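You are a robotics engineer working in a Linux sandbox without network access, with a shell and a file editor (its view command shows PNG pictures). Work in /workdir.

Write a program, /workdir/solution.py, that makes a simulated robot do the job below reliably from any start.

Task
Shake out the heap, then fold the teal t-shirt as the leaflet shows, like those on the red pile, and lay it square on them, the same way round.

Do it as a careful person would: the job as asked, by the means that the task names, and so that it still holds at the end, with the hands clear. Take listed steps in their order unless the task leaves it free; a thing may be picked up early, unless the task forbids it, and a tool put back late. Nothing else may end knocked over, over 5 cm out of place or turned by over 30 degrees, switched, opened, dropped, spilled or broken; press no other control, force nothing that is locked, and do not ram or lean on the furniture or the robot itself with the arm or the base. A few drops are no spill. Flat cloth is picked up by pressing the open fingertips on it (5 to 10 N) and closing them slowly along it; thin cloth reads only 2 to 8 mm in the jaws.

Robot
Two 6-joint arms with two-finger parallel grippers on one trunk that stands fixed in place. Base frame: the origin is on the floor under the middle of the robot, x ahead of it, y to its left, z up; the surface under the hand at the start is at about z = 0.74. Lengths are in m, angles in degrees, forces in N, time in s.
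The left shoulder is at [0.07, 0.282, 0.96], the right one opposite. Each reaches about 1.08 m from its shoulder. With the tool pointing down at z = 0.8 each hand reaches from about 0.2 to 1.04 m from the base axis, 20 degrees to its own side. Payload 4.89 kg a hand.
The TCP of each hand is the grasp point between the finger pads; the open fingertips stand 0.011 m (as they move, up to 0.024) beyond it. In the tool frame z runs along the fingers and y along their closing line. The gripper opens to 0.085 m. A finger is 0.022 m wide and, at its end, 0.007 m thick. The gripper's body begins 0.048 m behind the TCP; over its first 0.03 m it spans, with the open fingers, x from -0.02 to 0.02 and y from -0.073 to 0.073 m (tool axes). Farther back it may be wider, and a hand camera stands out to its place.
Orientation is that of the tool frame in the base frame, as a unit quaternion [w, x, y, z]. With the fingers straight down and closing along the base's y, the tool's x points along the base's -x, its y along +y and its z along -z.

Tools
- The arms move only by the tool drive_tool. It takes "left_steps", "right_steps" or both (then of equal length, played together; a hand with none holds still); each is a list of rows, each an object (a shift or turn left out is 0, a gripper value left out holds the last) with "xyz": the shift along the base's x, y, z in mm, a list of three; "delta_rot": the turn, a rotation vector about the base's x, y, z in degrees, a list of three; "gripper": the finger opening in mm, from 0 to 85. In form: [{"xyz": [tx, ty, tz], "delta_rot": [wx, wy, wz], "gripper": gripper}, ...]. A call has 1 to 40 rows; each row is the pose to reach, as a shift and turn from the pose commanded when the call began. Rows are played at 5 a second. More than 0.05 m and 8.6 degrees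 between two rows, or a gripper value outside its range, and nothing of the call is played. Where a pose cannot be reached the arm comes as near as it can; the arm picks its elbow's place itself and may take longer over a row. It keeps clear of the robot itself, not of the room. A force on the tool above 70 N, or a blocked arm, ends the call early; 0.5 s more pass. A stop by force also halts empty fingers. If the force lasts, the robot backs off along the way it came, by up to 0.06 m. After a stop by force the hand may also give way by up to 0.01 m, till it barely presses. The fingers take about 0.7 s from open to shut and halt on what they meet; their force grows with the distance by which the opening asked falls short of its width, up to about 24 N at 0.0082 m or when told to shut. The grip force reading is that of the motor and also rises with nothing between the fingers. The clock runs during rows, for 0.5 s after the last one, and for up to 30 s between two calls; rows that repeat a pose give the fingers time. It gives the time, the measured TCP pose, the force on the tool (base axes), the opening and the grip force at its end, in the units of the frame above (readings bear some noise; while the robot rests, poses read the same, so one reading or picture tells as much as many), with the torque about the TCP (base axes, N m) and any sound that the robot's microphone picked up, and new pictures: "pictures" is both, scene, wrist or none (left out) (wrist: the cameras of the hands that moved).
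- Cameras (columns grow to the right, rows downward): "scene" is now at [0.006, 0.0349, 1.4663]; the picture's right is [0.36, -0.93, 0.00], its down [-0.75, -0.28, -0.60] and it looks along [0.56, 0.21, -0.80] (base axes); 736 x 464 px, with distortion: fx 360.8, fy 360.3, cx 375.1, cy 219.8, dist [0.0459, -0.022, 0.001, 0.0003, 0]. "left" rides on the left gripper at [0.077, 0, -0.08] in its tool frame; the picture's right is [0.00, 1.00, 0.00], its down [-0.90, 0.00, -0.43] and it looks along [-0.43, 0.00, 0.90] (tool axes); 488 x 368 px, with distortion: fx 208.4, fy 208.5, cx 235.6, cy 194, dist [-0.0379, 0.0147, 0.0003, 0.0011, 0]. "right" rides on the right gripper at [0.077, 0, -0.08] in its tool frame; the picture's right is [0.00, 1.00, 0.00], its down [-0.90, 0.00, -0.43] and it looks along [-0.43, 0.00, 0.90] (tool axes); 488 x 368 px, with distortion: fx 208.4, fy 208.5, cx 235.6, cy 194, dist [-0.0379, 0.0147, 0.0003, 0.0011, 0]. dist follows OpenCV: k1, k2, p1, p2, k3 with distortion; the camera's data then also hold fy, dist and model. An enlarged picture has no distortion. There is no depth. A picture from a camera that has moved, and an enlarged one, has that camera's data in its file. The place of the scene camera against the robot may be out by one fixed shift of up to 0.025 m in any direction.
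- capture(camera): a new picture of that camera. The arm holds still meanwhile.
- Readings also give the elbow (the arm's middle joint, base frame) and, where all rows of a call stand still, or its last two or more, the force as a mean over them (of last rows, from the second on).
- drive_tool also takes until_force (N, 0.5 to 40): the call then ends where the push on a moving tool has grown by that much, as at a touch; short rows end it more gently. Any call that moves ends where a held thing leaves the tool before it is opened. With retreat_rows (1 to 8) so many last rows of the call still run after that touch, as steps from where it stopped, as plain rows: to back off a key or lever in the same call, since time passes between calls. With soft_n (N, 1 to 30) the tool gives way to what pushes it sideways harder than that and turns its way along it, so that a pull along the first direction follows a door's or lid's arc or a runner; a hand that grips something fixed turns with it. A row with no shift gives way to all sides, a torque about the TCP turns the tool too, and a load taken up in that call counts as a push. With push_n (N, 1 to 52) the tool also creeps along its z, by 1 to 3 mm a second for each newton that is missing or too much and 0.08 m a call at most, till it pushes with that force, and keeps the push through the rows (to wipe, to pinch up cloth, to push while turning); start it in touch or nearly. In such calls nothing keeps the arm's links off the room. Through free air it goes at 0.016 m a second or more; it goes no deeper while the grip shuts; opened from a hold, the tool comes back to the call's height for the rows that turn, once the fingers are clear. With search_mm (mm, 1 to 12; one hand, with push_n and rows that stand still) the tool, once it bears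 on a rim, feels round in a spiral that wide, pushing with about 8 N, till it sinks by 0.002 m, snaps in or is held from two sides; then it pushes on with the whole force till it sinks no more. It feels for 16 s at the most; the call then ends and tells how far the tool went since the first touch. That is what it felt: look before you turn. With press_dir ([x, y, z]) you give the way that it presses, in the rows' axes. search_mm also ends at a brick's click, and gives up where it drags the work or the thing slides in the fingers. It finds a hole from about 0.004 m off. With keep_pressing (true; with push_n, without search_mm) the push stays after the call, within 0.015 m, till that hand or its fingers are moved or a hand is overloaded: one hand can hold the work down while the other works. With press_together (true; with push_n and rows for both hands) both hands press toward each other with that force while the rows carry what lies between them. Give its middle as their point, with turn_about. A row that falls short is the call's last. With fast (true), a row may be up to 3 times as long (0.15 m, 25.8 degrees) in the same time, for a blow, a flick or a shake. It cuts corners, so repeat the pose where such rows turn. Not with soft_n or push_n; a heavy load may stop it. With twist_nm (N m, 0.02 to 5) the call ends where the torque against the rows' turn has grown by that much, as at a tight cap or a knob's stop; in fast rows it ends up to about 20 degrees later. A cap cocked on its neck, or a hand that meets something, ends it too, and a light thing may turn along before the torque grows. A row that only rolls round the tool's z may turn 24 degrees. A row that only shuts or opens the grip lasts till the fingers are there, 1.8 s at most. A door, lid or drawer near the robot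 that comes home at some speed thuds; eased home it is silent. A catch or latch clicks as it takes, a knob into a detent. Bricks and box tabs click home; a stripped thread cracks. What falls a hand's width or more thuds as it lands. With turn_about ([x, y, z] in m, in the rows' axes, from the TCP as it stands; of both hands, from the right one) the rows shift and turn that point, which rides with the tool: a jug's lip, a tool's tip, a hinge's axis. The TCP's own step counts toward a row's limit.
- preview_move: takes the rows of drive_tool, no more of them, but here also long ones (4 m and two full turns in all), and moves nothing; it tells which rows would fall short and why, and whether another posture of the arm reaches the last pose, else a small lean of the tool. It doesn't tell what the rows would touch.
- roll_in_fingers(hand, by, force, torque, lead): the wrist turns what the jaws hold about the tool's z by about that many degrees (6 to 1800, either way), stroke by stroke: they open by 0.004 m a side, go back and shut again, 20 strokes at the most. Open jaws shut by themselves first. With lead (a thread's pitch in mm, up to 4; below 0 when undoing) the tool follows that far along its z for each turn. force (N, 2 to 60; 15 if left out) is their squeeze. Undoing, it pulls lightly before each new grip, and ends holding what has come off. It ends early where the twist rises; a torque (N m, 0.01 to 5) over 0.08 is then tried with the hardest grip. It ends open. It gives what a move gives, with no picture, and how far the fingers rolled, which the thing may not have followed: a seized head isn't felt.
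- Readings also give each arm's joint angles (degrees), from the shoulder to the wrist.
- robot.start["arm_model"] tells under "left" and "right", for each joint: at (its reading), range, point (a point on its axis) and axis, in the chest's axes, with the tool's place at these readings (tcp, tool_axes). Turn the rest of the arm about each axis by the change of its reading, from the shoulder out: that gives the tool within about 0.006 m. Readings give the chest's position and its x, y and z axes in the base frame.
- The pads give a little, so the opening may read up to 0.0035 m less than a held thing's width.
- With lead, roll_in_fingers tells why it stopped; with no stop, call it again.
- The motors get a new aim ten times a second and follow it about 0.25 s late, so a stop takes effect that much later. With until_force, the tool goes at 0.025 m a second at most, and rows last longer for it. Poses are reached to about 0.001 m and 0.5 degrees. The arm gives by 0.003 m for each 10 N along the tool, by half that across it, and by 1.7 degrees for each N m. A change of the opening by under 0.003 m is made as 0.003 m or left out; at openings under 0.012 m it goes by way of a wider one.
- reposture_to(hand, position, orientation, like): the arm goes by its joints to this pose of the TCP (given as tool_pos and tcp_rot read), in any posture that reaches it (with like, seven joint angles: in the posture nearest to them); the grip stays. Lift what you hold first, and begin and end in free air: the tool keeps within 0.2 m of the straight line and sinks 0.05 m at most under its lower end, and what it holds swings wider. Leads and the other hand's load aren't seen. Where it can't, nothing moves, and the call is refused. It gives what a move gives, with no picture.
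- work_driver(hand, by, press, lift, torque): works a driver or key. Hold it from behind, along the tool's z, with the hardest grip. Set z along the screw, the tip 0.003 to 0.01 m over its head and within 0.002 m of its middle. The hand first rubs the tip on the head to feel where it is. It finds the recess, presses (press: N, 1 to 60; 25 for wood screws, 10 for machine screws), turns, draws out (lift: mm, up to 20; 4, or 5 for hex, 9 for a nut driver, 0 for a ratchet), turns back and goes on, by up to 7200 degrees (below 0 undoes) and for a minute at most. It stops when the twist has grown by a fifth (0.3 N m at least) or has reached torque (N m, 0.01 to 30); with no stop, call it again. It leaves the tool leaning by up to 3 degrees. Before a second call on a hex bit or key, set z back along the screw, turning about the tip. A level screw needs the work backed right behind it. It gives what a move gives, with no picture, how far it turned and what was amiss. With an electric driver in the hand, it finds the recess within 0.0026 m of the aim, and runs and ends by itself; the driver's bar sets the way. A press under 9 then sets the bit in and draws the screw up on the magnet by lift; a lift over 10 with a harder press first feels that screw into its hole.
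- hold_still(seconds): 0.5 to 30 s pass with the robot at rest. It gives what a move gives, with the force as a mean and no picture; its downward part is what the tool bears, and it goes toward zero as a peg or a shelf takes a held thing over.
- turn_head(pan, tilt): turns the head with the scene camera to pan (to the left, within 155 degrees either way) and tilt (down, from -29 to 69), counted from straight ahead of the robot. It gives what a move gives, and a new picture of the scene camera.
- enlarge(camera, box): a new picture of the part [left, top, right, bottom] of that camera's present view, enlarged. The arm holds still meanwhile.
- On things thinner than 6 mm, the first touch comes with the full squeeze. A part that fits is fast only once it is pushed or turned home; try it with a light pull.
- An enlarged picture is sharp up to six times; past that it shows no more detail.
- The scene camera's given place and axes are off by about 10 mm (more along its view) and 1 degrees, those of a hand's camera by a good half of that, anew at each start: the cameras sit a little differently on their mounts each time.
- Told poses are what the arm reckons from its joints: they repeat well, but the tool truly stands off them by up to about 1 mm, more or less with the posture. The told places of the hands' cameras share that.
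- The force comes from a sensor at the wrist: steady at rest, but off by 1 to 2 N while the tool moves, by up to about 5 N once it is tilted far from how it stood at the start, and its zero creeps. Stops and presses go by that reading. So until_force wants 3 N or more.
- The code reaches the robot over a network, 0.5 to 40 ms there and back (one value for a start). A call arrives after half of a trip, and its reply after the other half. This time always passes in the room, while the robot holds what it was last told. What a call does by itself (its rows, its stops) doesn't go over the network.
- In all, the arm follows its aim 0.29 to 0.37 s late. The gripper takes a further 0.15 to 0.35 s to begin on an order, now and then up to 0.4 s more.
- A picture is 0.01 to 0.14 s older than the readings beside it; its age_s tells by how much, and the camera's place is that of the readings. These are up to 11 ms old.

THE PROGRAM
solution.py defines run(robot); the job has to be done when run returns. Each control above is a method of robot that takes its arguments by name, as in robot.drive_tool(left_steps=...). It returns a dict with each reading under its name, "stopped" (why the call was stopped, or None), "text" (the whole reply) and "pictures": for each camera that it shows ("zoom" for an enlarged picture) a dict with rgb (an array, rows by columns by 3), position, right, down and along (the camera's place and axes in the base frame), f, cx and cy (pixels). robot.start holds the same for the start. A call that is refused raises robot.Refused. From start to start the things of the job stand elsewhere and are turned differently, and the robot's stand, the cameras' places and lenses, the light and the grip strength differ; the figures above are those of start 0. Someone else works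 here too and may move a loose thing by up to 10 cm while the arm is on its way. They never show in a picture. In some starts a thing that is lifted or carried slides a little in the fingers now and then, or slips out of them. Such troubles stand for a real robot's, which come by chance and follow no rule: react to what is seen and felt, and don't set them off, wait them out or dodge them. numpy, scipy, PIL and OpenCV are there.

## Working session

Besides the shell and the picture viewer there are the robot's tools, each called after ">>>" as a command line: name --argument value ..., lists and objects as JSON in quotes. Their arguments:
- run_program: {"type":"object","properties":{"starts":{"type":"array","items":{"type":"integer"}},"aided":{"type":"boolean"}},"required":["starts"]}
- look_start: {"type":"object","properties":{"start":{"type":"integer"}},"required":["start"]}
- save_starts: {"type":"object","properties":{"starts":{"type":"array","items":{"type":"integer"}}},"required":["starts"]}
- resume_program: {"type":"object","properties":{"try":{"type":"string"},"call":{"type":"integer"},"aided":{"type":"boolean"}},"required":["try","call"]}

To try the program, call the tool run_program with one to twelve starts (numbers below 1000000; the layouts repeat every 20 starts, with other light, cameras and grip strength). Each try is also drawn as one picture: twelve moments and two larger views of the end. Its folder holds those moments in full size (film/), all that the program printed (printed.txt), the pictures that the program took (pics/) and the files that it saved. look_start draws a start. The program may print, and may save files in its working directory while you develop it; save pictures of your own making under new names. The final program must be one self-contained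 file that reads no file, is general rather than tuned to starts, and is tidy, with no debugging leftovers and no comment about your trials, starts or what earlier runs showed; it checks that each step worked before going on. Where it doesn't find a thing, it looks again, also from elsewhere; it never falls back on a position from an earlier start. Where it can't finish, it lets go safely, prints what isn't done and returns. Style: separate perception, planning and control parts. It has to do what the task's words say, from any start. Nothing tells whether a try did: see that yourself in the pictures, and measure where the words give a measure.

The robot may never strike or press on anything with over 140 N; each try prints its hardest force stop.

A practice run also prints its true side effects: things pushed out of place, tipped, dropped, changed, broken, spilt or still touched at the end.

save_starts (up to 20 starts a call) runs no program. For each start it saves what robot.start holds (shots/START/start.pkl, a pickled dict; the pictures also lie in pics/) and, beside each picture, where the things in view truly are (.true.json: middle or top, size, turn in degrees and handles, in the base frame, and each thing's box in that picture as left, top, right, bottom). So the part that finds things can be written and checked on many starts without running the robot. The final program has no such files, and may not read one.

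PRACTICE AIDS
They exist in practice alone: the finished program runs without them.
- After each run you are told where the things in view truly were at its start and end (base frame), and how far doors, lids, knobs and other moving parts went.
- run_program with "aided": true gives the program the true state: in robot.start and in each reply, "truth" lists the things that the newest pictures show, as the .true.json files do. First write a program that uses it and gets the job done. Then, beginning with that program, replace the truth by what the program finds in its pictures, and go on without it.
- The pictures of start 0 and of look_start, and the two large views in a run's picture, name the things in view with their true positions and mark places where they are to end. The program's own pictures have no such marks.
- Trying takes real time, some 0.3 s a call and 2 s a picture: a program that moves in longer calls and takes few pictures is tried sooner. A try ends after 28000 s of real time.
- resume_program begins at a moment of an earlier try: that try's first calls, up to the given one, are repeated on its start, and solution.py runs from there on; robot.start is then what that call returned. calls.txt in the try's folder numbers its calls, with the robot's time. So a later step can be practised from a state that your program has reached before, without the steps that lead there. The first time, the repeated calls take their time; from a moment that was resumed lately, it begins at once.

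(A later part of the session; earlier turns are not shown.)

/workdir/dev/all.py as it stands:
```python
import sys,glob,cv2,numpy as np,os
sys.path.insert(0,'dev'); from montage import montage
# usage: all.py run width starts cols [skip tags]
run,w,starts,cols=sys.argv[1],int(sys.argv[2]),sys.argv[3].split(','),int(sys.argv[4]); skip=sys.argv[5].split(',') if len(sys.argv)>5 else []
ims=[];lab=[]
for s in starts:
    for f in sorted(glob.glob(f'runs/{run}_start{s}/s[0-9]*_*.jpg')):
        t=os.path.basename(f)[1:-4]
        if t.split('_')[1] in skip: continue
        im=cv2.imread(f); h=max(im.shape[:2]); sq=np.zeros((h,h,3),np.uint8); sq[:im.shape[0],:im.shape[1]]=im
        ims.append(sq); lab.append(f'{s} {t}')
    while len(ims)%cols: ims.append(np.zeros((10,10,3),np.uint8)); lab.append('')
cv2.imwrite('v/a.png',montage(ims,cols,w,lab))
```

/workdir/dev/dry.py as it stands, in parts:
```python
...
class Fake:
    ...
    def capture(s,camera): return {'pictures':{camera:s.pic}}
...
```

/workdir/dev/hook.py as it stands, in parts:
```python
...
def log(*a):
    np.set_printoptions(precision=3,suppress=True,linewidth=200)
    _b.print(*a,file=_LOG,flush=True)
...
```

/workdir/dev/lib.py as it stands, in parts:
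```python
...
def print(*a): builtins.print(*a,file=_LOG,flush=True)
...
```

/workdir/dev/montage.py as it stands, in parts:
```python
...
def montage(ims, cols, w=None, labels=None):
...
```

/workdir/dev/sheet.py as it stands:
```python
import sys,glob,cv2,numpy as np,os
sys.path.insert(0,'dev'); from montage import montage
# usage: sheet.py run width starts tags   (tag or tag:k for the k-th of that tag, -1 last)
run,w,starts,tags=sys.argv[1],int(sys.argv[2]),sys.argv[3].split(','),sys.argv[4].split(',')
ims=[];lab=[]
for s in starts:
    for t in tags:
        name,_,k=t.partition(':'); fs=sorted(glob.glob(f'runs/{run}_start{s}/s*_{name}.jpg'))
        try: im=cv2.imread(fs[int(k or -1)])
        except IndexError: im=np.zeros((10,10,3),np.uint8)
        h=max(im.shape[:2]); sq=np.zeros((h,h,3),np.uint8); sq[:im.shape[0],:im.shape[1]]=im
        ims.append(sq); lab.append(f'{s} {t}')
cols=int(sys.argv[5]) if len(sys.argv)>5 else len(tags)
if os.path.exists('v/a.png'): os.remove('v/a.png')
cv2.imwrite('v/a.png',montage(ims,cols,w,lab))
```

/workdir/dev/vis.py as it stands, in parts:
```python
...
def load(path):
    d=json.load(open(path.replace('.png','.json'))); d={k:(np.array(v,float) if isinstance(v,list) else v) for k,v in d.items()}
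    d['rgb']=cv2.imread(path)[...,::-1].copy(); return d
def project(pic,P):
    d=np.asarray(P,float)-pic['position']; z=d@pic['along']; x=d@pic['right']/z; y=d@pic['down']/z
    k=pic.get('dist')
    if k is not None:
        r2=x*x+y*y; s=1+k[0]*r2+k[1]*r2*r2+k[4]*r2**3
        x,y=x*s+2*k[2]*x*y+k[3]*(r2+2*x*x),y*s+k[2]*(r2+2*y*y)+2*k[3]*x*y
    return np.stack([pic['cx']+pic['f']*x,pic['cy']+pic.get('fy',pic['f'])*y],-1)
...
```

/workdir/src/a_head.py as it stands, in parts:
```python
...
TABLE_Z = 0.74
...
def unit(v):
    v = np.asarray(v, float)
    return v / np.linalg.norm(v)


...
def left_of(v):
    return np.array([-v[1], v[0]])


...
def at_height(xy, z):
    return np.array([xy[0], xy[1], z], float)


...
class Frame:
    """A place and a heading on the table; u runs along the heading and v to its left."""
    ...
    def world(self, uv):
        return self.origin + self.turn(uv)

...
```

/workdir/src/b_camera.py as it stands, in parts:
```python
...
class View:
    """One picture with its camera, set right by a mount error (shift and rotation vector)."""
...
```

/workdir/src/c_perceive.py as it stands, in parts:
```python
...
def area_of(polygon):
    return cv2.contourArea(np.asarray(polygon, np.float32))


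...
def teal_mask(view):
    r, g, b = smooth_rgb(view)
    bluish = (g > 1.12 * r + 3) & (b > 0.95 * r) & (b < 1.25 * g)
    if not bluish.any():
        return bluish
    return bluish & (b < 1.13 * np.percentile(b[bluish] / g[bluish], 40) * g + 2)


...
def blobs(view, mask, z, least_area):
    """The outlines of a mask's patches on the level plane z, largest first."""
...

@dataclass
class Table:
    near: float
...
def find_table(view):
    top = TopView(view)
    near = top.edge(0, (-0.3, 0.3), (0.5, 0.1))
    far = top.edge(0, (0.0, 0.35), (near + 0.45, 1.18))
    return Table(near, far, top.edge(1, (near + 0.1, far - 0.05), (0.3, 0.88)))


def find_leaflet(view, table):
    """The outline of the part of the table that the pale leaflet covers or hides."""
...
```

View /workdir/v/a.png

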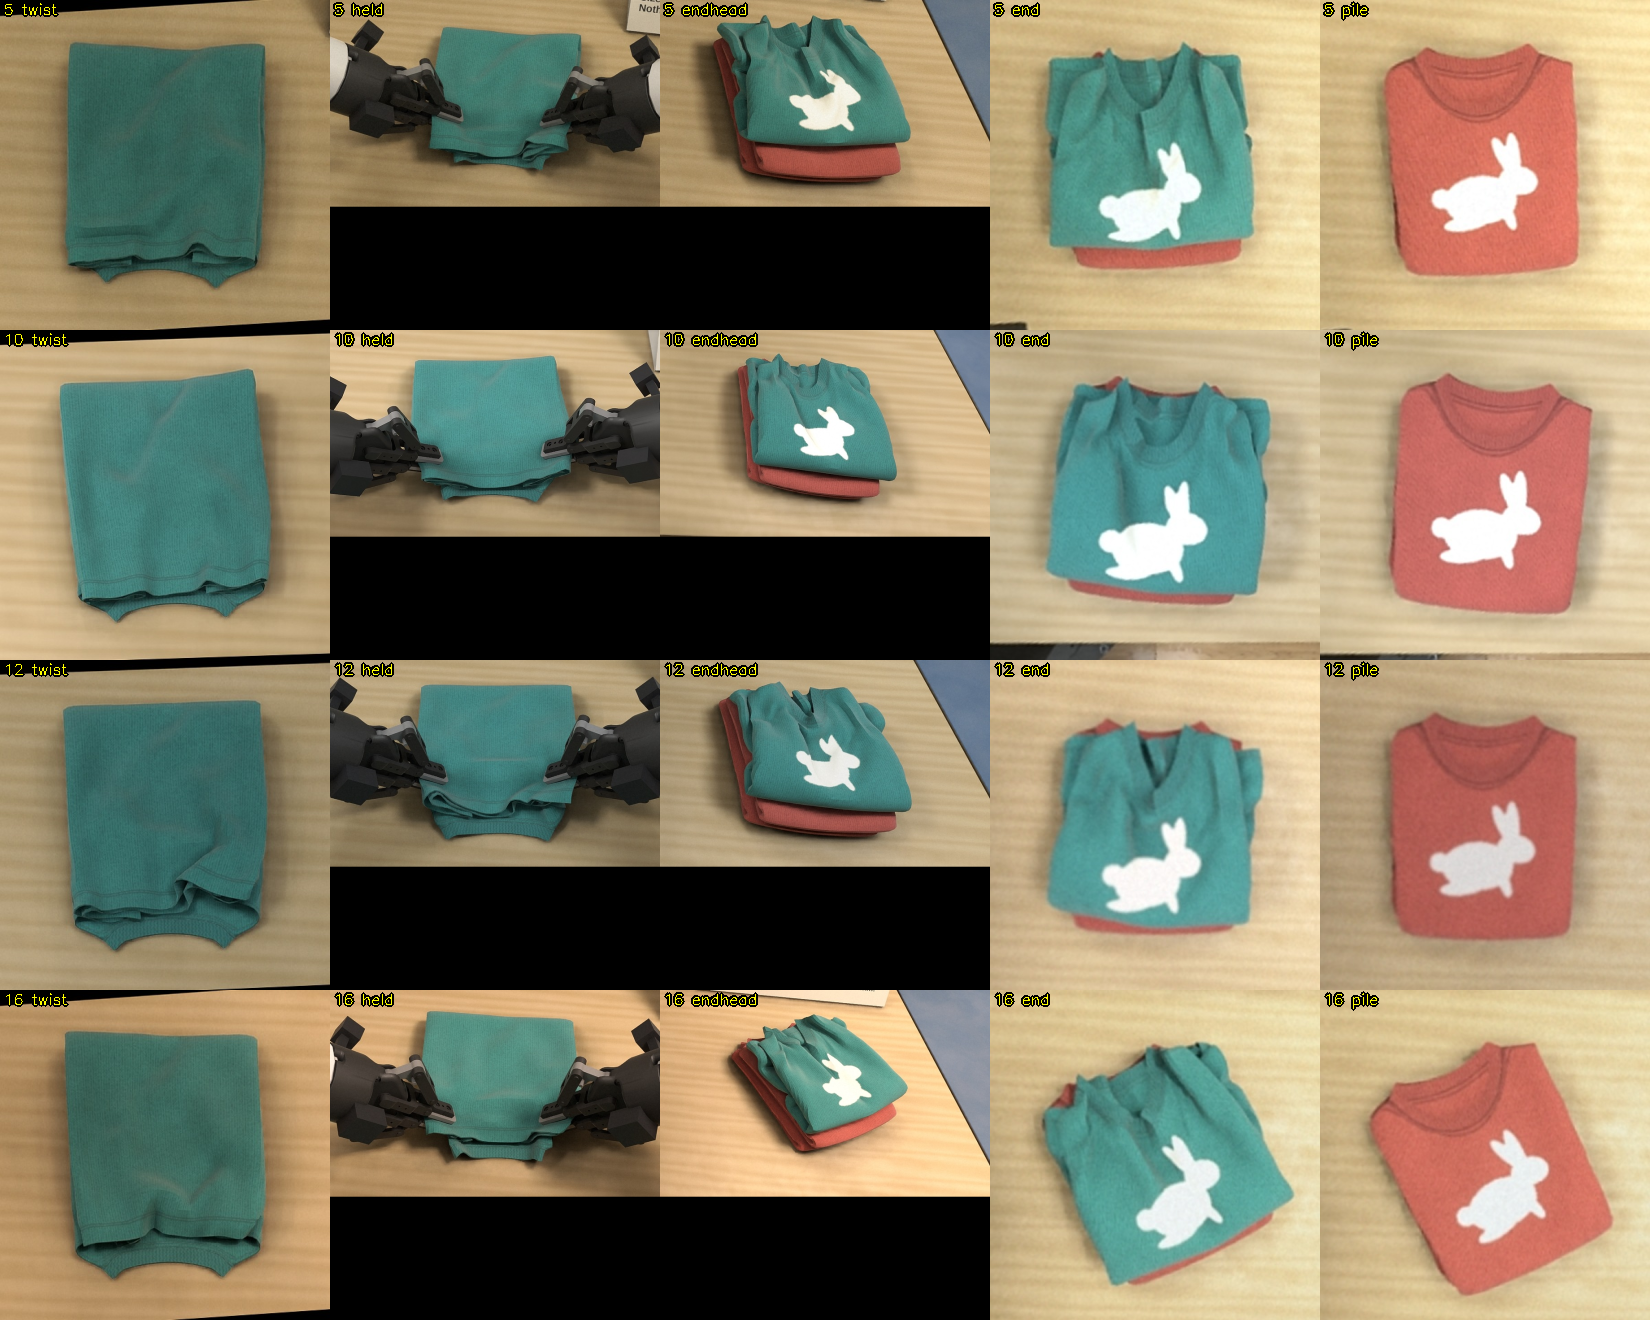

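```bash
cd /workdir && cp solution.py dev/last_dev_solution.py && cat > solution.py <<'EOF'
import time
def run(robot):
    t=time.time(); print('begin',t, list(robot.start.keys())[:30])
    for k in range(4): robot.capture(camera='scene')
    print('end',time.time())
EOF
sed -n 1,12p runs/009_start5/calls.txt
```

```text
1 1.2 s turn_head
2 2.6 s drive_tool
3 3.4 s drive_tool
4 3.4 s enlarge
5 3.5 s enlarge
6 5.4 s drive_tool
7 7.1 s drive_tool
8 7.1 s enlarge
9 7.2 s enlarge
10 8.5 s drive_tool
11 9.3 s drive_tool
12 9.3 s enlarge
```

>>> resume_program --try "009_start5" --call 6

```text
start 5: the program ran to its end; ended at 6 s after 4 calls; force stops 0; side effects: none; picture: runs/010_start5/film.png
truly, at the start (base frame, m): teal t-shirt middle [0.455, 0.058, 0.742], its own corners (two of the hem, then the upper outer ends) [[0.22, -0.104, 0.742], [0.227, 0.229, 0.742], [0.575, 0.308, 0.743], [0.565, -0.197, 0.743]], the middle of its top edge [0.658, 0.054, 0.742], 100% lying open; t-shirt leaflet middle [0.766, -0.338, 0.873], turned -95.0 degrees; folded red t-shirt middle [0.46, -0.363, 0.771], turned -87.0 degrees; folded red t-shirt middle [0.471, -0.357, 0.75], turned -90.0 degrees
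truly, at the end (base frame, m): teal t-shirt middle [0.455, 0.058, 0.742], its own corners (two of the hem, then the upper outer ends) [[0.22, -0.104, 0.742], [0.227, 0.229, 0.742], [0.575, 0.308, 0.743], [0.565, -0.197, 0.743]], the middle of its top edge [0.658, 0.054, 0.742], 100% lying open; folded red t-shirt middle [0.46, -0.363, 0.771], turned -87.0 degrees; folded red t-shirt middle [0.471, -0.357, 0.75], turned -90.0 degrees
begin 1798365287.7973466 ['stopped', 'text', 'time_s', 'left_tool_pos', 'left_tcp_rot', 'left_ft_force', 'left_ft_torque', 'left_opening', 'left_grip_force', 'left_joint angles', 'left_elbow', 'right_tool_pos', 'right_tcp_rot', 'right_ft_force', 'right_ft_torque', 'right_opening', 'right_grip_force', 'right_joint angles', 'right_elbow', "left joints allow a turn about the tool's z of", "right joints allow a turn about the tool's z of", 'chest position', 'chest axes', 'head pan, tilt', 'pictures', 'arm_model']
end 1798365290.9047048
```

>>> resume_program --try "009_start10" --call 6

```text
start 10: the program ran to its end; ended at 7 s after 4 calls; force stops 0; side effects: none; picture: runs/011_start10/film.png
truly, at the start (base frame, m): teal t-shirt middle [0.459, 0.037, 0.742], its own corners (two of the hem, then the upper outer ends) [[0.228, -0.13, 0.742], [0.227, 0.203, 0.742], [0.573, 0.29, 0.743], [0.575, -0.215, 0.743]], the middle of its top edge [0.662, 0.038, 0.742], 100% lying open; t-shirt leaflet middle [0.768, -0.398, 0.873], turned -89.0 degrees; folded red t-shirt middle [0.364, -0.341, 0.771], turned -95.0 degrees; folded red t-shirt middle [0.374, -0.343, 0.75], turned -98.0 degrees
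truly, at the end (base frame, m): teal t-shirt middle [0.459, 0.037, 0.742], its own corners (two of the hem, then the upper outer ends) [[0.228, -0.13, 0.742], [0.227, 0.203, 0.742], [0.573, 0.29, 0.743], [0.575, -0.215, 0.743]], the middle of its top edge [0.662, 0.038, 0.742], 100% lying open; folded red t-shirt middle [0.364, -0.341, 0.771], turned -95.0 degrees; folded red t-shirt middle [0.374, -0.343, 0.75], turned -98.0 degrees
begin 1798365334.4327402 ['stopped', 'text', 'time_s', 'left_tool_pos', 'left_tcp_rot', 'left_ft_force', 'left_ft_torque', 'left_opening', 'left_grip_force', 'left_joint angles', 'left_elbow', 'right_tool_pos', 'right_tcp_rot', 'right_ft_force', 'right_ft_torque', 'right_opening', 'right_grip_force', 'right_joint angles', 'right_elbow', "left joints allow a turn about the tool's z of", "right joints allow a turn about the tool's z of", 'chest position', 'chest axes', 'head pan, tilt', 'pictures', 'arm_model']
end 1798365337.8001037
```

```bash
cd /workdir && cp dev/last_dev_solution.py solution.py && python dev/all.py 009 200 0,7,9,2,4,11 10 && python - <<'EOF'
import json,glob
for k in range(20):
    f=glob.glob(f'shots/{k}/pics/*scene*.true.json')[0]; T=json.load(open(f))['things']
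    r=[t for t in T if 'red' in t['name']]; l=[t for t in T if 'leaf' in t['name']]; s=[t for t in T if 'teal' in t['name']]
    r=max(r,key=lambda t:t['centre'][2]) if r else None
    print(k,'pile',r and (r['centre'][:2],r['yaw']+90),'leaf',l and (l[0]['centre'][:2],l[0]['yaw']+90),'shirt',s and (s[0]['centre'][:2],s[0]['lies_open']))
EOF
```

```text
0 pile ([0.479, -0.232], 30.0) leaf ([0.818, -0.356], -4.0) shirt ([0.455, 0.301], 0.2)
1 pile ([0.461, -0.497], -13.0) leaf ([0.868, -0.471], 7.0) shirt ([0.553, -0.088], 1.0)
2 pile ([0.378, -0.339], 11.0) leaf ([0.726, -0.397], -3.0) shirt ([0.411, 0.269], 0.2)
3 pile ([0.354, -0.37], -4.0) leaf ([0.771, -0.389], -5.0) shirt ([0.46, 0.047], 1.0)
4 pile ([0.452, -0.239], 31.0) leaf ([0.812, -0.312], 3.0) shirt ([0.461, 0.319], 0.2)
5 pile ([0.46, -0.363], 3.0) leaf ([0.766, -0.338], -5.0) shirt ([0.455, 0.058], 1.0)
6 pile ([0.396, -0.538], 6.0) leaf ([0.783, -0.426], 5.0) shirt ([0.458, -0.068], 1.0)
7 pile ([0.479, -0.402], -23.0) leaf ([0.761, -0.515], -3.0) shirt ([0.505, 0.151], 0.2)
8 pile ([0.363, -0.369], -1.0) leaf ([0.78, -0.375], 3.0) shirt ([0.434, 0.023], 1.0)
9 pile ([0.43, -0.471], -27.0) leaf ([0.756, -0.419], 16.0) shirt ([0.455, 0.201], 0.2)
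10 pile ([0.364, -0.341], -5.0) leaf ([0.768, -0.398], 1.0) shirt ([0.459, 0.037], 1.0)
11 pile ([0.41, -0.237], -18.0) leaf ([0.731, -0.302], 9.0) shirt ([0.411, 0.319], 0.2)
12 pile ([0.448, -0.404], -1.0) leaf ([0.771, -0.385], 5.0) shirt ([0.455, 0.024], 1.0)
13 pile ([0.389, -0.342], 20.0) leaf ([0.797, -0.307], 1.0) shirt ([0.461, 0.057], 1.0)
14 pile ([0.538, -0.348], 17.0) leaf ([0.837, -0.371], 0.0) shirt ([0.557, 0.06], 1.0)
15 pile ([0.411, -0.362], -9.0) leaf ([0.749, -0.272], 2.0) shirt ([0.405, 0.301], 0.2)
16 pile ([0.453, -0.395], 25.0) leaf ([0.757, -0.397], -4.0) shirt ([0.462, 0.057], 1.0)
17 pile ([0.56, -0.374], 30.0) leaf ([0.84, -0.349], -2.0) shirt ([0.494, 0.066], 1.0)
18 pile ([0.365, -0.373], -16.0) leaf ([0.783, -0.376], 1.0) shirt ([0.405, 0.251], 0.2)
19 pile ([0.401, -0.394], -4.0) leaf ([0.812, -0.453], 2.0) shirt ([0.497, -0.014], 1.0)
```

View /workdir/v/a.png

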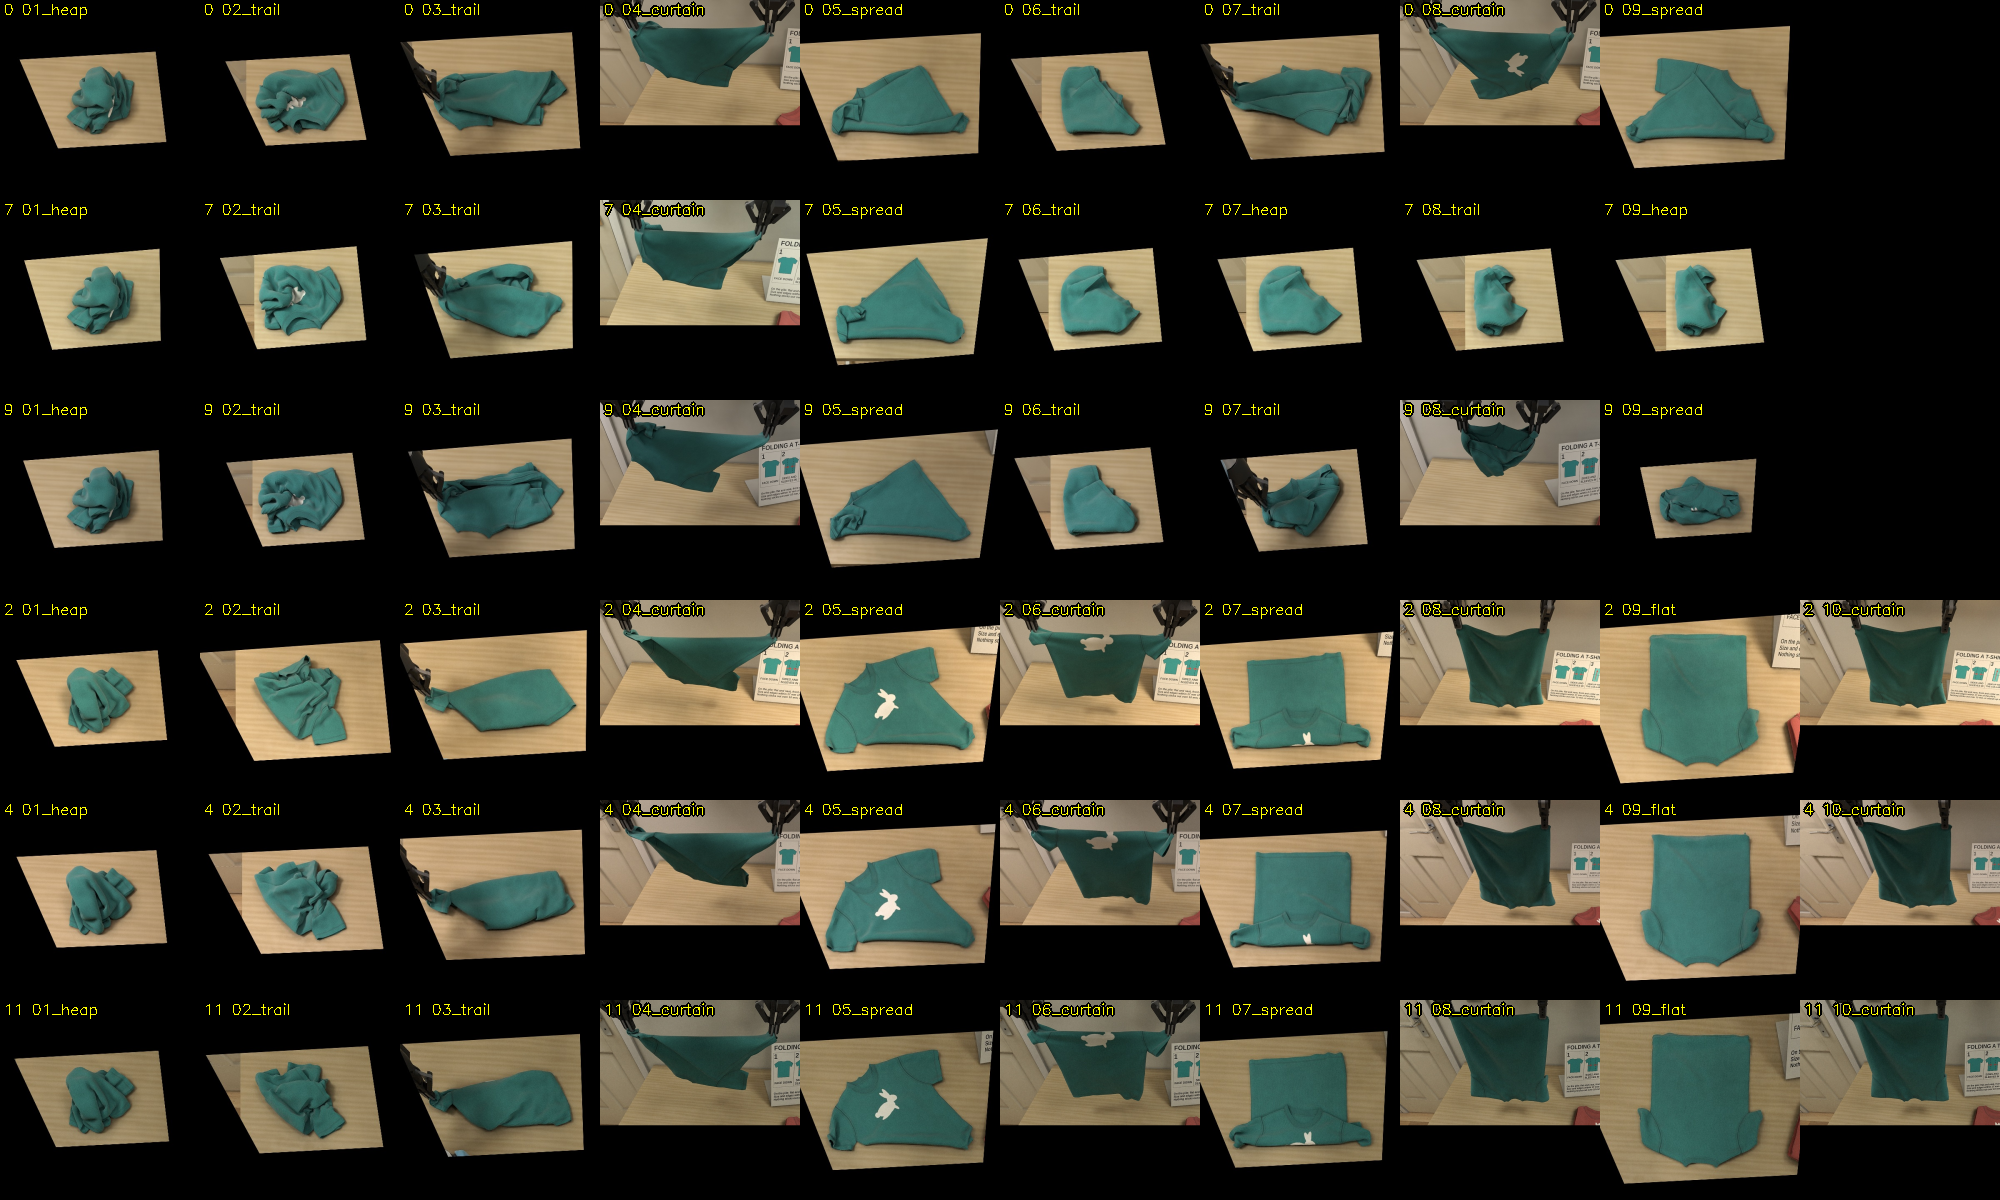

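```bash
cd /workdir && cat dev/vis.py dev/montage.py && ls runs/009_start7/pics | head -40 && python dev/sheet.py 009 480 0,7,9 spread:0 3
```

```text
import json, numpy as np, cv2
def load(path):
    d=json.load(open(path.replace('.png','.json'))); d={k:(np.array(v,float) if isinstance(v,list) else v) for k,v in d.items()}
    d['rgb']=cv2.imread(path)[...,::-1].copy(); return d
def project(pic,P):
    d=np.asarray(P,float)-pic['position']; z=d@pic['along']; x=d@pic['right']/z; y=d@pic['down']/z
    k=pic.get('dist')
    if k is not None:
        r2=x*x+y*y; s=1+k[0]*r2+k[1]*r2*r2+k[4]*r2**3
        x,y=x*s+2*k[2]*x*y+k[3]*(r2+2*x*x),y*s+k[2]*(r2+2*y*y)+2*k[3]*x*y
    return np.stack([pic['cx']+pic['f']*x,pic['cy']+pic.get('fy',pic['f'])*y],-1)
def ortho(pic,x0,x1,y0,y1,z=0.743,res=0.001):
    X,Y=np.meshgrid(np.arange(x1,x0,-res),np.arange(y1,y0,-res),indexing='ij')
    uv=project(pic,np.stack([X,Y,np.full_like(X,z)],-1)).astype(np.float32)
    return cv2.remap(pic['rgb'],uv[...,0],uv[...,1],cv2.INTER_CUBIC)
import cv2, numpy as np
def montage(ims, cols, w=None, labels=None):
    out=[]
    w=w or ims[0].shape[1]
    h=max(int(round(i.shape[0]*w/i.shape[1])) for i in ims)
    for k,i in enumerate(ims):
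        if i.ndim==2: i=cv2.cvtColor(i.astype(np.uint8),cv2.COLOR_GRAY2BGR)
        hh=int(round(i.shape[0]*w/i.shape[1]))
        t=np.zeros((h,w,3),np.uint8); t[:hh]=cv2.resize(i,(w,hh),interpolation=cv2.INTER_AREA if w<i.shape[1] else cv2.INTER_CUBIC)
        if labels: 
            cv2.putText(t,str(labels[k]),(3,14),0,0.5,(0,0,0),3);cv2.putText(t,str(labels[k]),(3,14),0,0.5,(0,255,255),1)
        out.append(t)
    while len(out)%cols: out.append(np.zeros_like(out[0]))
    return np.vstack([np.hstack(out[r:r+cols]) for r in range(0,len(out),cols)])
if __name__=='__main__':
    import sys,os
    o,cols,w=sys.argv[1],int(sys.argv[2]),int(sys.argv[3])
    fs=sys.argv[4:]
    cv2.imwrite(o,montage([cv2.imread(f) for f in fs],cols,w,[os.path.basename(f)[:-4] for f in fs]))
000_left.json
000_left.png
000_right.json
000_right.png
000_scene.json
000_scene.png
001_scene.json
001_scene.png
004_zoom.json
004_zoom.png
005_zoom.json
005_zoom.png
009_zoom.json
009_zoom.png
010_zoom.json
010_zoom.png
013_zoom.json
013_zoom.png
014_zoom.json
014_zoom.png
017_scene.json
017_scene.png
018_scene.json
018_scene.png
019_zoom.json
019_zoom.png
033_scene.json
033_scene.png
034_zoom.json
034_zoom.png
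043_scene.json
043_scene.png
044_zoom.json
044_zoom.png
055_zoom.json
055_zoom.png
061_scene.json
061_scene.png
062_zoom.json
062_zoom.png
```

View /workdir/v/a.png

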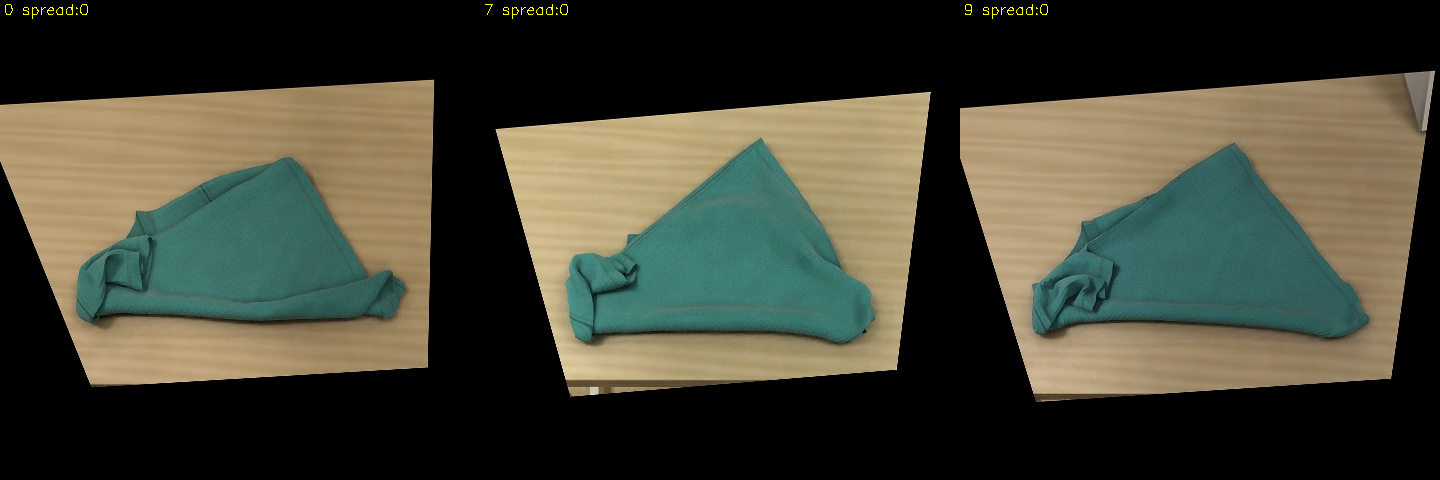

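```bash
cd /workdir && cat > dev/t5.py <<'EOF'
import sys,glob,re; sys.path.insert(0,'dev')
exec(''.join(open(f).read() for f in sorted(glob.glob('src/[abc]_*.py'))))
from vis import load
np.set_printoptions(precision=1,suppress=True,linewidth=200)
def cal(d):
    m=re.search(r'cal \[(.*?)\]',open(d+'/log.txt').read()); return np.array([float(x) for x in m[1].split()])/1000
def profile(view,a,b,inward):
    d=np.arange(-0.006,0.04,0.001); s=np.linspace(0.15,0.85,120)
    P=a+s[:,None,None]*(b-a)+d[None,:,None]*inward
    px=view.project(np.dstack([P,np.full(P.shape[:2],0.743)])).astype(np.float32)
    g=cv2.remap(view.rgb[...,1].astype(np.float32),px[...,0],px[...,1],cv2.INTER_LINEAR)
    r=cv2.remap(view.rgb[...,0].astype(np.float32),px[...,0],px[...,1],cv2.INTER_LINEAR)
    return g,r
ims=[]
for d,k in (('009_start0','062'),('009_start7','062'),('009_start9','062'),('009_start2','062'),('009_start2',-3),('009_start5','019'),('009_start10','019'),('009_start3','019'),('009_start12','019'),('009_start16','019')):
    d='runs/'+d; fs=sorted(glob.glob(d+'/pics/*zoom*.png'))
    f=fs[k] if isinstance(k,int) else min(fs,key=lambda f:abs(int(f.split('/')[-1][:3])-int(k)))
    v=View(load(f),cal(d)); os_=blobs(v,teal_mask(v),0.743,0.01); o=os_[0]
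    poly=cv2.approxPolyDP(o.astype(np.float32),0.012,True)[:,0].astype(float)
    print(f,v.rgb.shape,'%.3f'%area_of(o))
    for a,b in zip(poly,np.roll(poly,-1,0)):
        if np.linalg.norm(b-a)<0.14: continue
        n=unit(left_of(b-a)); n*=np.sign(n@(o.mean(0)-(a+b)/2))
        g,r=profile(v,a,b,n); ims.append(np.pad(np.clip((g.T/np.median(g[:,10:])-1)*600+128,0,255),2))
        print('   ',len(ims),(a*100).round(),(b*100).round(),'%.2f'%np.linalg.norm(b-a))
from montage import montage
cv2.imwrite('v/a.png',montage(ims,6,250,list(range(1,len(ims)+1))))
EOF
python dev/t5.py
```

```text
runs/009_start0/pics/062_zoom.png (461, 736, 3) 0.064
    1 [39.  1.] [54. 10.] 0.17
    2 [56. 13.] [48. 33.] 0.21
    3 [35. 35.] [34. -1.] 0.36
runs/009_start7/pics/062_zoom.png (461, 736, 3) 0.069
    4 [ 45. -12.] [63. -1.] 0.21
    5 [63. -1.] [47. 19.] 0.25
    6 [35. 23.] [37.  7.] 0.16
    7 [37.  7.] [ 35. -12.] 0.19
runs/009_start9/pics/062_zoom.png (461, 736, 3) 0.070
    8 [ 35. -17.] [59.  1.] 0.30
    9 [59.  1.] [48. 22.] 0.24
    10 [33. 28.] [35. 13.] 0.15
    11 [35. 13.] [ 33. -12.] 0.25
runs/009_start2/pics/062_zoom.png (461, 736, 3) 0.105
    12 [ 40. -19.] [54. -4.] 0.20
    13 [66. -5.] [60. 16.] 0.22
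    14 [54. 23.] [35. 30.] 0.20
    15 [34. 19.] [34. -8.] 0.27
runs/009_start2/pics/100_zoom.png (461, 736, 3) 0.136
    16 [74. 22.] [50. 22.] 0.24
    17 [38. 24.] [31. 10.] 0.15
    18 [31. -0.] [ 40. -13.] 0.16
    19 [ 50. -10.] [74. -9.] 0.24
    20 [74. -9.] [74. 22.] 0.31
runs/009_start5/pics/018_zoom.png (461, 736, 3) 0.157
    21 [49. 22.] [23. 23.] 0.26
    22 [23. 23.] [ 22. -10.] 0.33
    23 [ 22. -10.] [ 48. -11.] 0.26
    24 [ 56. -20.] [67.  0.] 0.22
    25 [67. 11.] [57. 31.] 0.23
runs/009_start10/pics/019_zoom.png (461, 736, 3) 0.158
    26 [49. 20.] [23. 20.] 0.26
    27 [23. 20.] [ 23. -13.] 0.33
    28 [ 23. -13.] [ 48. -13.] 0.25
    29 [ 57. -22.] [68. -2.] 0.23
    30 [68.  9.] [57. 29.] 0.23
runs/009_start3/pics/019_zoom.png (461, 736, 3) 0.157
    31 [49. 21.] [23. 21.] 0.26
    32 [23. 21.] [ 23. -12.] 0.33
    33 [ 23. -12.] [ 49. -12.] 0.26
    34 [ 57. -21.] [68. -0.] 0.23
    35 [67. 10.] [57. 31.] 0.23
runs/009_start12/pics/018_zoom.png (461, 736, 3) 0.158
    36 [48. 19.] [22. 19.] 0.26
    37 [22. 19.] [ 23. -14.] 0.33
    38 [ 23. -14.] [ 48. -14.] 0.25
    39 [ 56. -23.] [67. -3.] 0.23
    40 [67.  7.] [56. 28.] 0.23
runs/009_start16/pics/019_zoom.png (461, 736, 3) 0.155
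    41 [49. 22.] [24. 22.] 0.26
    42 [24. 22.] [ 23. -11.] 0.33
    43 [ 23. -11.] [ 49. -11.] 0.26
    44 [ 57. -20.] [68.  0.] 0.23
    45 [68. 11.] [57. 31.] 0.23
```

View /workdir/v/a.png

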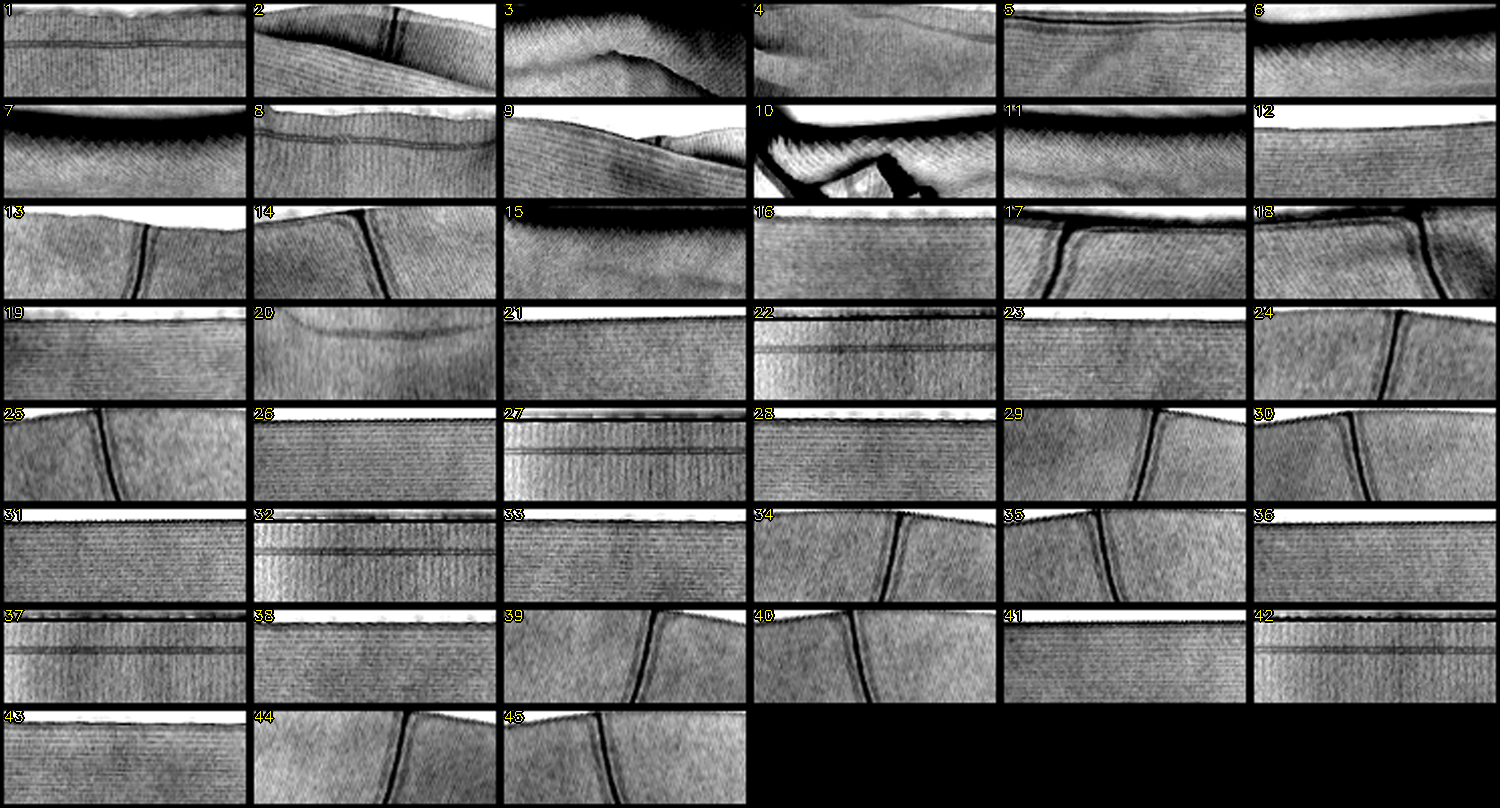

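```bash
cd /workdir && grep -n -i "leant\|leaflet" runs/009_start11/log.txt runs/009_start11/printed.txt runs/009_start11/calls.txt | cut -c1-400; ls runs/009_start11/pics/*scene*png; python - <<'EOF'
import sys,glob,re; sys.path.insert(0,'dev')
exec(''.join(open(f).read() for f in sorted(glob.glob('src/[abc]_*.py'))))
from vis import load
import json
d='runs/009_start11'
m=re.search(r'cal \[(.*?)\]',open(d+'/log.txt').read()); e=np.array([float(x) for x in m[1].split()])/1000
v=View(load(sorted(glob.glob(d+'/pics/*scene*.png'))[-1]),e)
im=cv2.resize(v.rgb[...,::-1],None,fx=2,fy=2,interpolation=cv2.INTER_CUBIC)
F=Frame(np.array([0.731,-0.302]),9)
for u in(-.0965,0,.0965):
  for z in(.74,1.005):
    P=[at_height(F.world([u,s]),z) for s in(-.21,.21)]; p=(v.project(P)*2).astype(int); cv2.line(im,tuple(map(int,p[0])),tuple(map(int,p[1])),(0,0,255) if z<1 else (255,0,0),1)
cv2.imwrite('v/a.png',im)
T=find_table(v); L=find_leaflet(v,T); print(T); print(cv2.approxPolyDP(L.astype(np.float32),0.01,True)[:,0].round(2))
EOF
```

```text
runs/009_start11/log.txt:18:  cal [ 10.502   3.452 -25.023  -8.136  -8.491  -3.872] Table(near=np.float64(0.20400000000000013), far=np.float64(0.8960000000000007), left=np.float64(0.6000000000000014), width=1.2) pile left -0.11965056171983446 leaflet left -0.08399999999999919
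runs/009_start11/log.txt:120:  #86 drive t=137.6 r=1428 l[0.725, 0.303, 0.767] F[0.7, 0.4, 8.1] o4.0 g11.4 r[0.722, 0.024, 0.766] F[0.7, -0.5, 8.2] o4.0 g9.2 >> the right forearm leant on something, up to 4 N
runs/009_start11/pics/000_scene.png
runs/009_start11/pics/001_scene.png
runs/009_start11/pics/017_scene.png
runs/009_start11/pics/018_scene.png
runs/009_start11/pics/033_scene.png
runs/009_start11/pics/043_scene.png
runs/009_start11/pics/062_scene.png
runs/009_start11/pics/080_scene.png
runs/009_start11/pics/099_scene.png
Table(near=np.float64(0.20400000000000013), far=np.float64(0.8960000000000007), left=np.float64(0.6000000000000014), width=1.2)
[[ 0.87 -0.57]
 [ 0.87 -0.14]
 [ 0.78 -0.09]
 [ 0.61 -0.12]
 [ 0.67 -0.53]
 [ 0.77 -0.58]]
```

View /workdir/v/a.png

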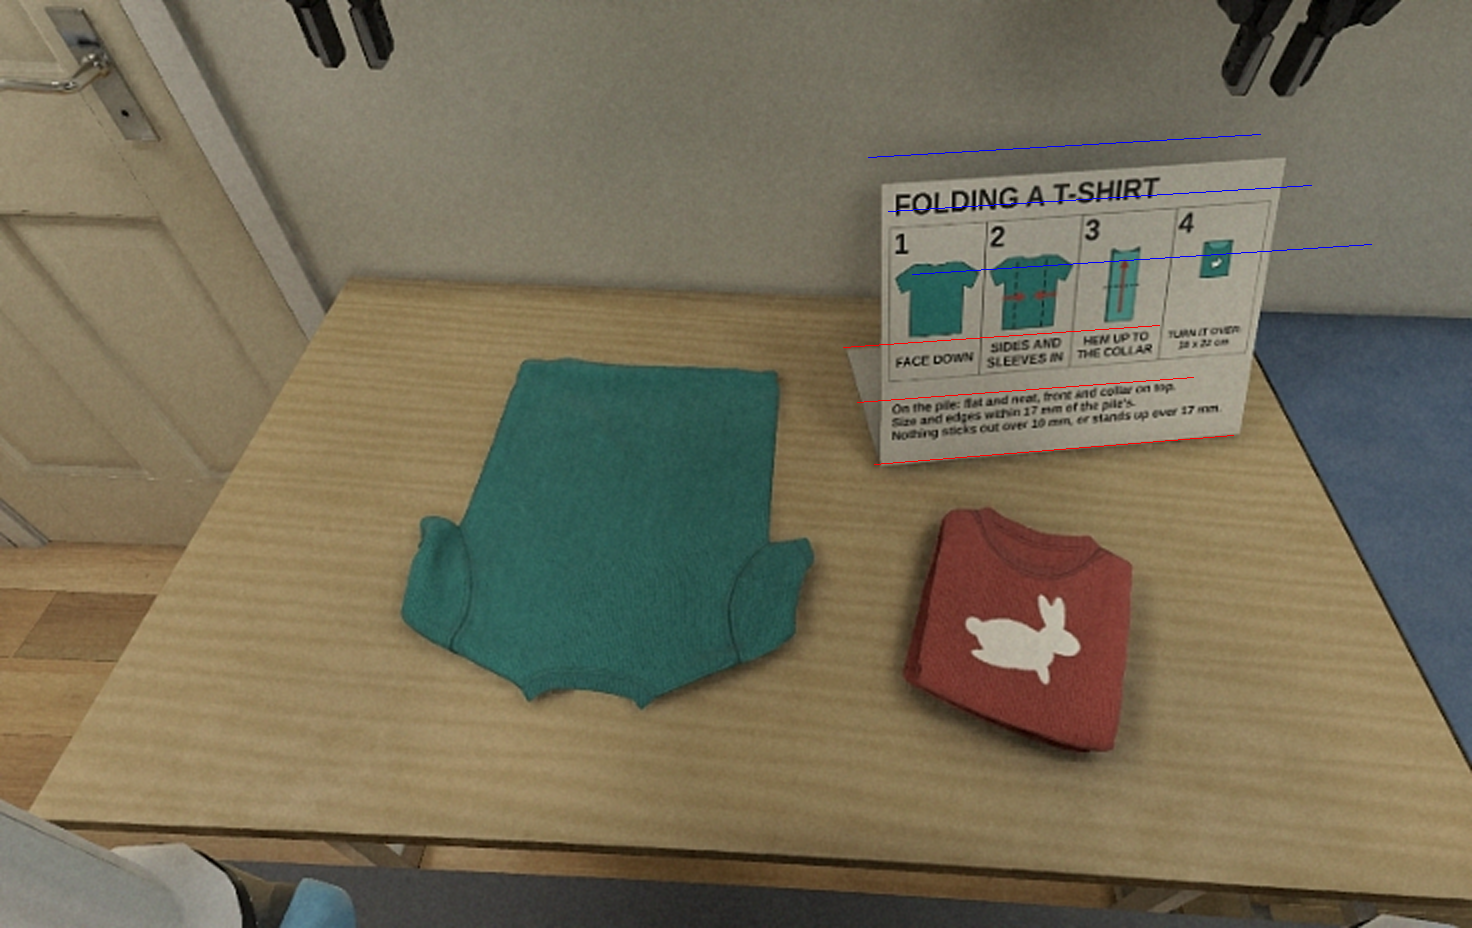

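```bash
cd /workdir && python - <<'EOF'
import re
p='src/c_perceive.py'; s=open(p).read()
s=s.replace('''@dataclass
class Box:''','''def stitched_edge(view, outline):
    """The longest stretch of an outline that has a hem's dark line of stitches just inside it."""
    edge = ndimage.gaussian_filter1d(outline, 3, axis=0, mode="wrap")
    along = np.roll(edge, -3, axis=0) - np.roll(edge, 3, axis=0)
    inward = along[:, ::-1] * [-1, 1] / np.linalg.norm(along, axis=1)[:, None]
    inward *= np.sign(cv2.contourArea(edge.astype(np.float32), True))
    points = edge[:, None] + np.arange(0.004, 0.025, 0.001)[:, None] * inward[:, None]
    pixels = view.project(np.dstack([points, np.full(points.shape[:2], TABLE_Z + 0.003)])).astype(np.float32)
    green = cv2.remap(view.rgb[..., 1].astype(np.float32) + 1, pixels[..., 0], pixels[..., 1], cv2.INTER_LINEAR,
                      borderMode=cv2.BORDER_REPLICATE)
    green = ndimage.gaussian_filter(green, (2.5, 0.7), mode=("wrap", "nearest"))
    dip = (np.minimum(green[:, :-8], green[:, 8:]) / green[:, 4:-4] - 1).max(1)
    stitched = ndimage.median_filter(dip, 11, mode="wrap") > 0.02
    first = np.argmin(stitched)
    labels, count = ndimage.label(np.roll(stitched, -first))
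    if not count:
        return outline[:0]
    return np.roll(outline, -first, axis=0)[labels == 1 + np.argmax(np.bincount(labels)[1:])]


@dataclass
class Box:''')
open(p,'w').write(s)
EOF
cat > dev/t5.py <<'EOF'
import sys,glob,re; sys.path.insert(0,'dev')
exec(''.join(open(f).read() for f in sorted(glob.glob('src/[abc]_*.py'))))
from vis import load
from montage import montage
def cal(d):
    m=re.search(r'cal \[(.*?)\]',open(d+'/log.txt').read()); return np.array([float(x) for x in m[1].split()])/1000
ims=[];lab=[]
for d in sorted(glob.glob('runs/%s_*'%sys.argv[1])):
    fs=sorted(glob.glob(d+'/pics/*zoom*.png'))[6:]; L=open(d+'/calls.txt').read().split('\n')
    for f in fs:
        n=int(f.split('/')[-1][:3])
        if 'capture' not in L[n-2]: continue
        v=View(load(f),cal(d)); os_=blobs(v,teal_mask(v),0.743,0.01)
        if not os_ or area_of(os_[0])<0.055: continue
        o=os_[0]; r=stitched_edge(v,o); im=v.rgb[...,::-1].copy()
        for p in v.project(np.c_[r,np.full(len(r),.743)]).astype(int): cv2.circle(im,tuple(map(int,p)),4,(0,0,255),-1)
        ims.append(im); lab.append('%s %d %.2f'%(d.split('start')[1],n,len(r)*.003))
cv2.imwrite('v/a.png',montage(ims,7,240,lab))
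EOF
python dev/t5.py 009
```

```text
Traceback (most recent call last):
  File "/workdir/dev/t5.py", line 12, in <module>
    if 'capture' not in L[n-2]: continue
                        ~^^^^^
IndexError: list index out of range
```

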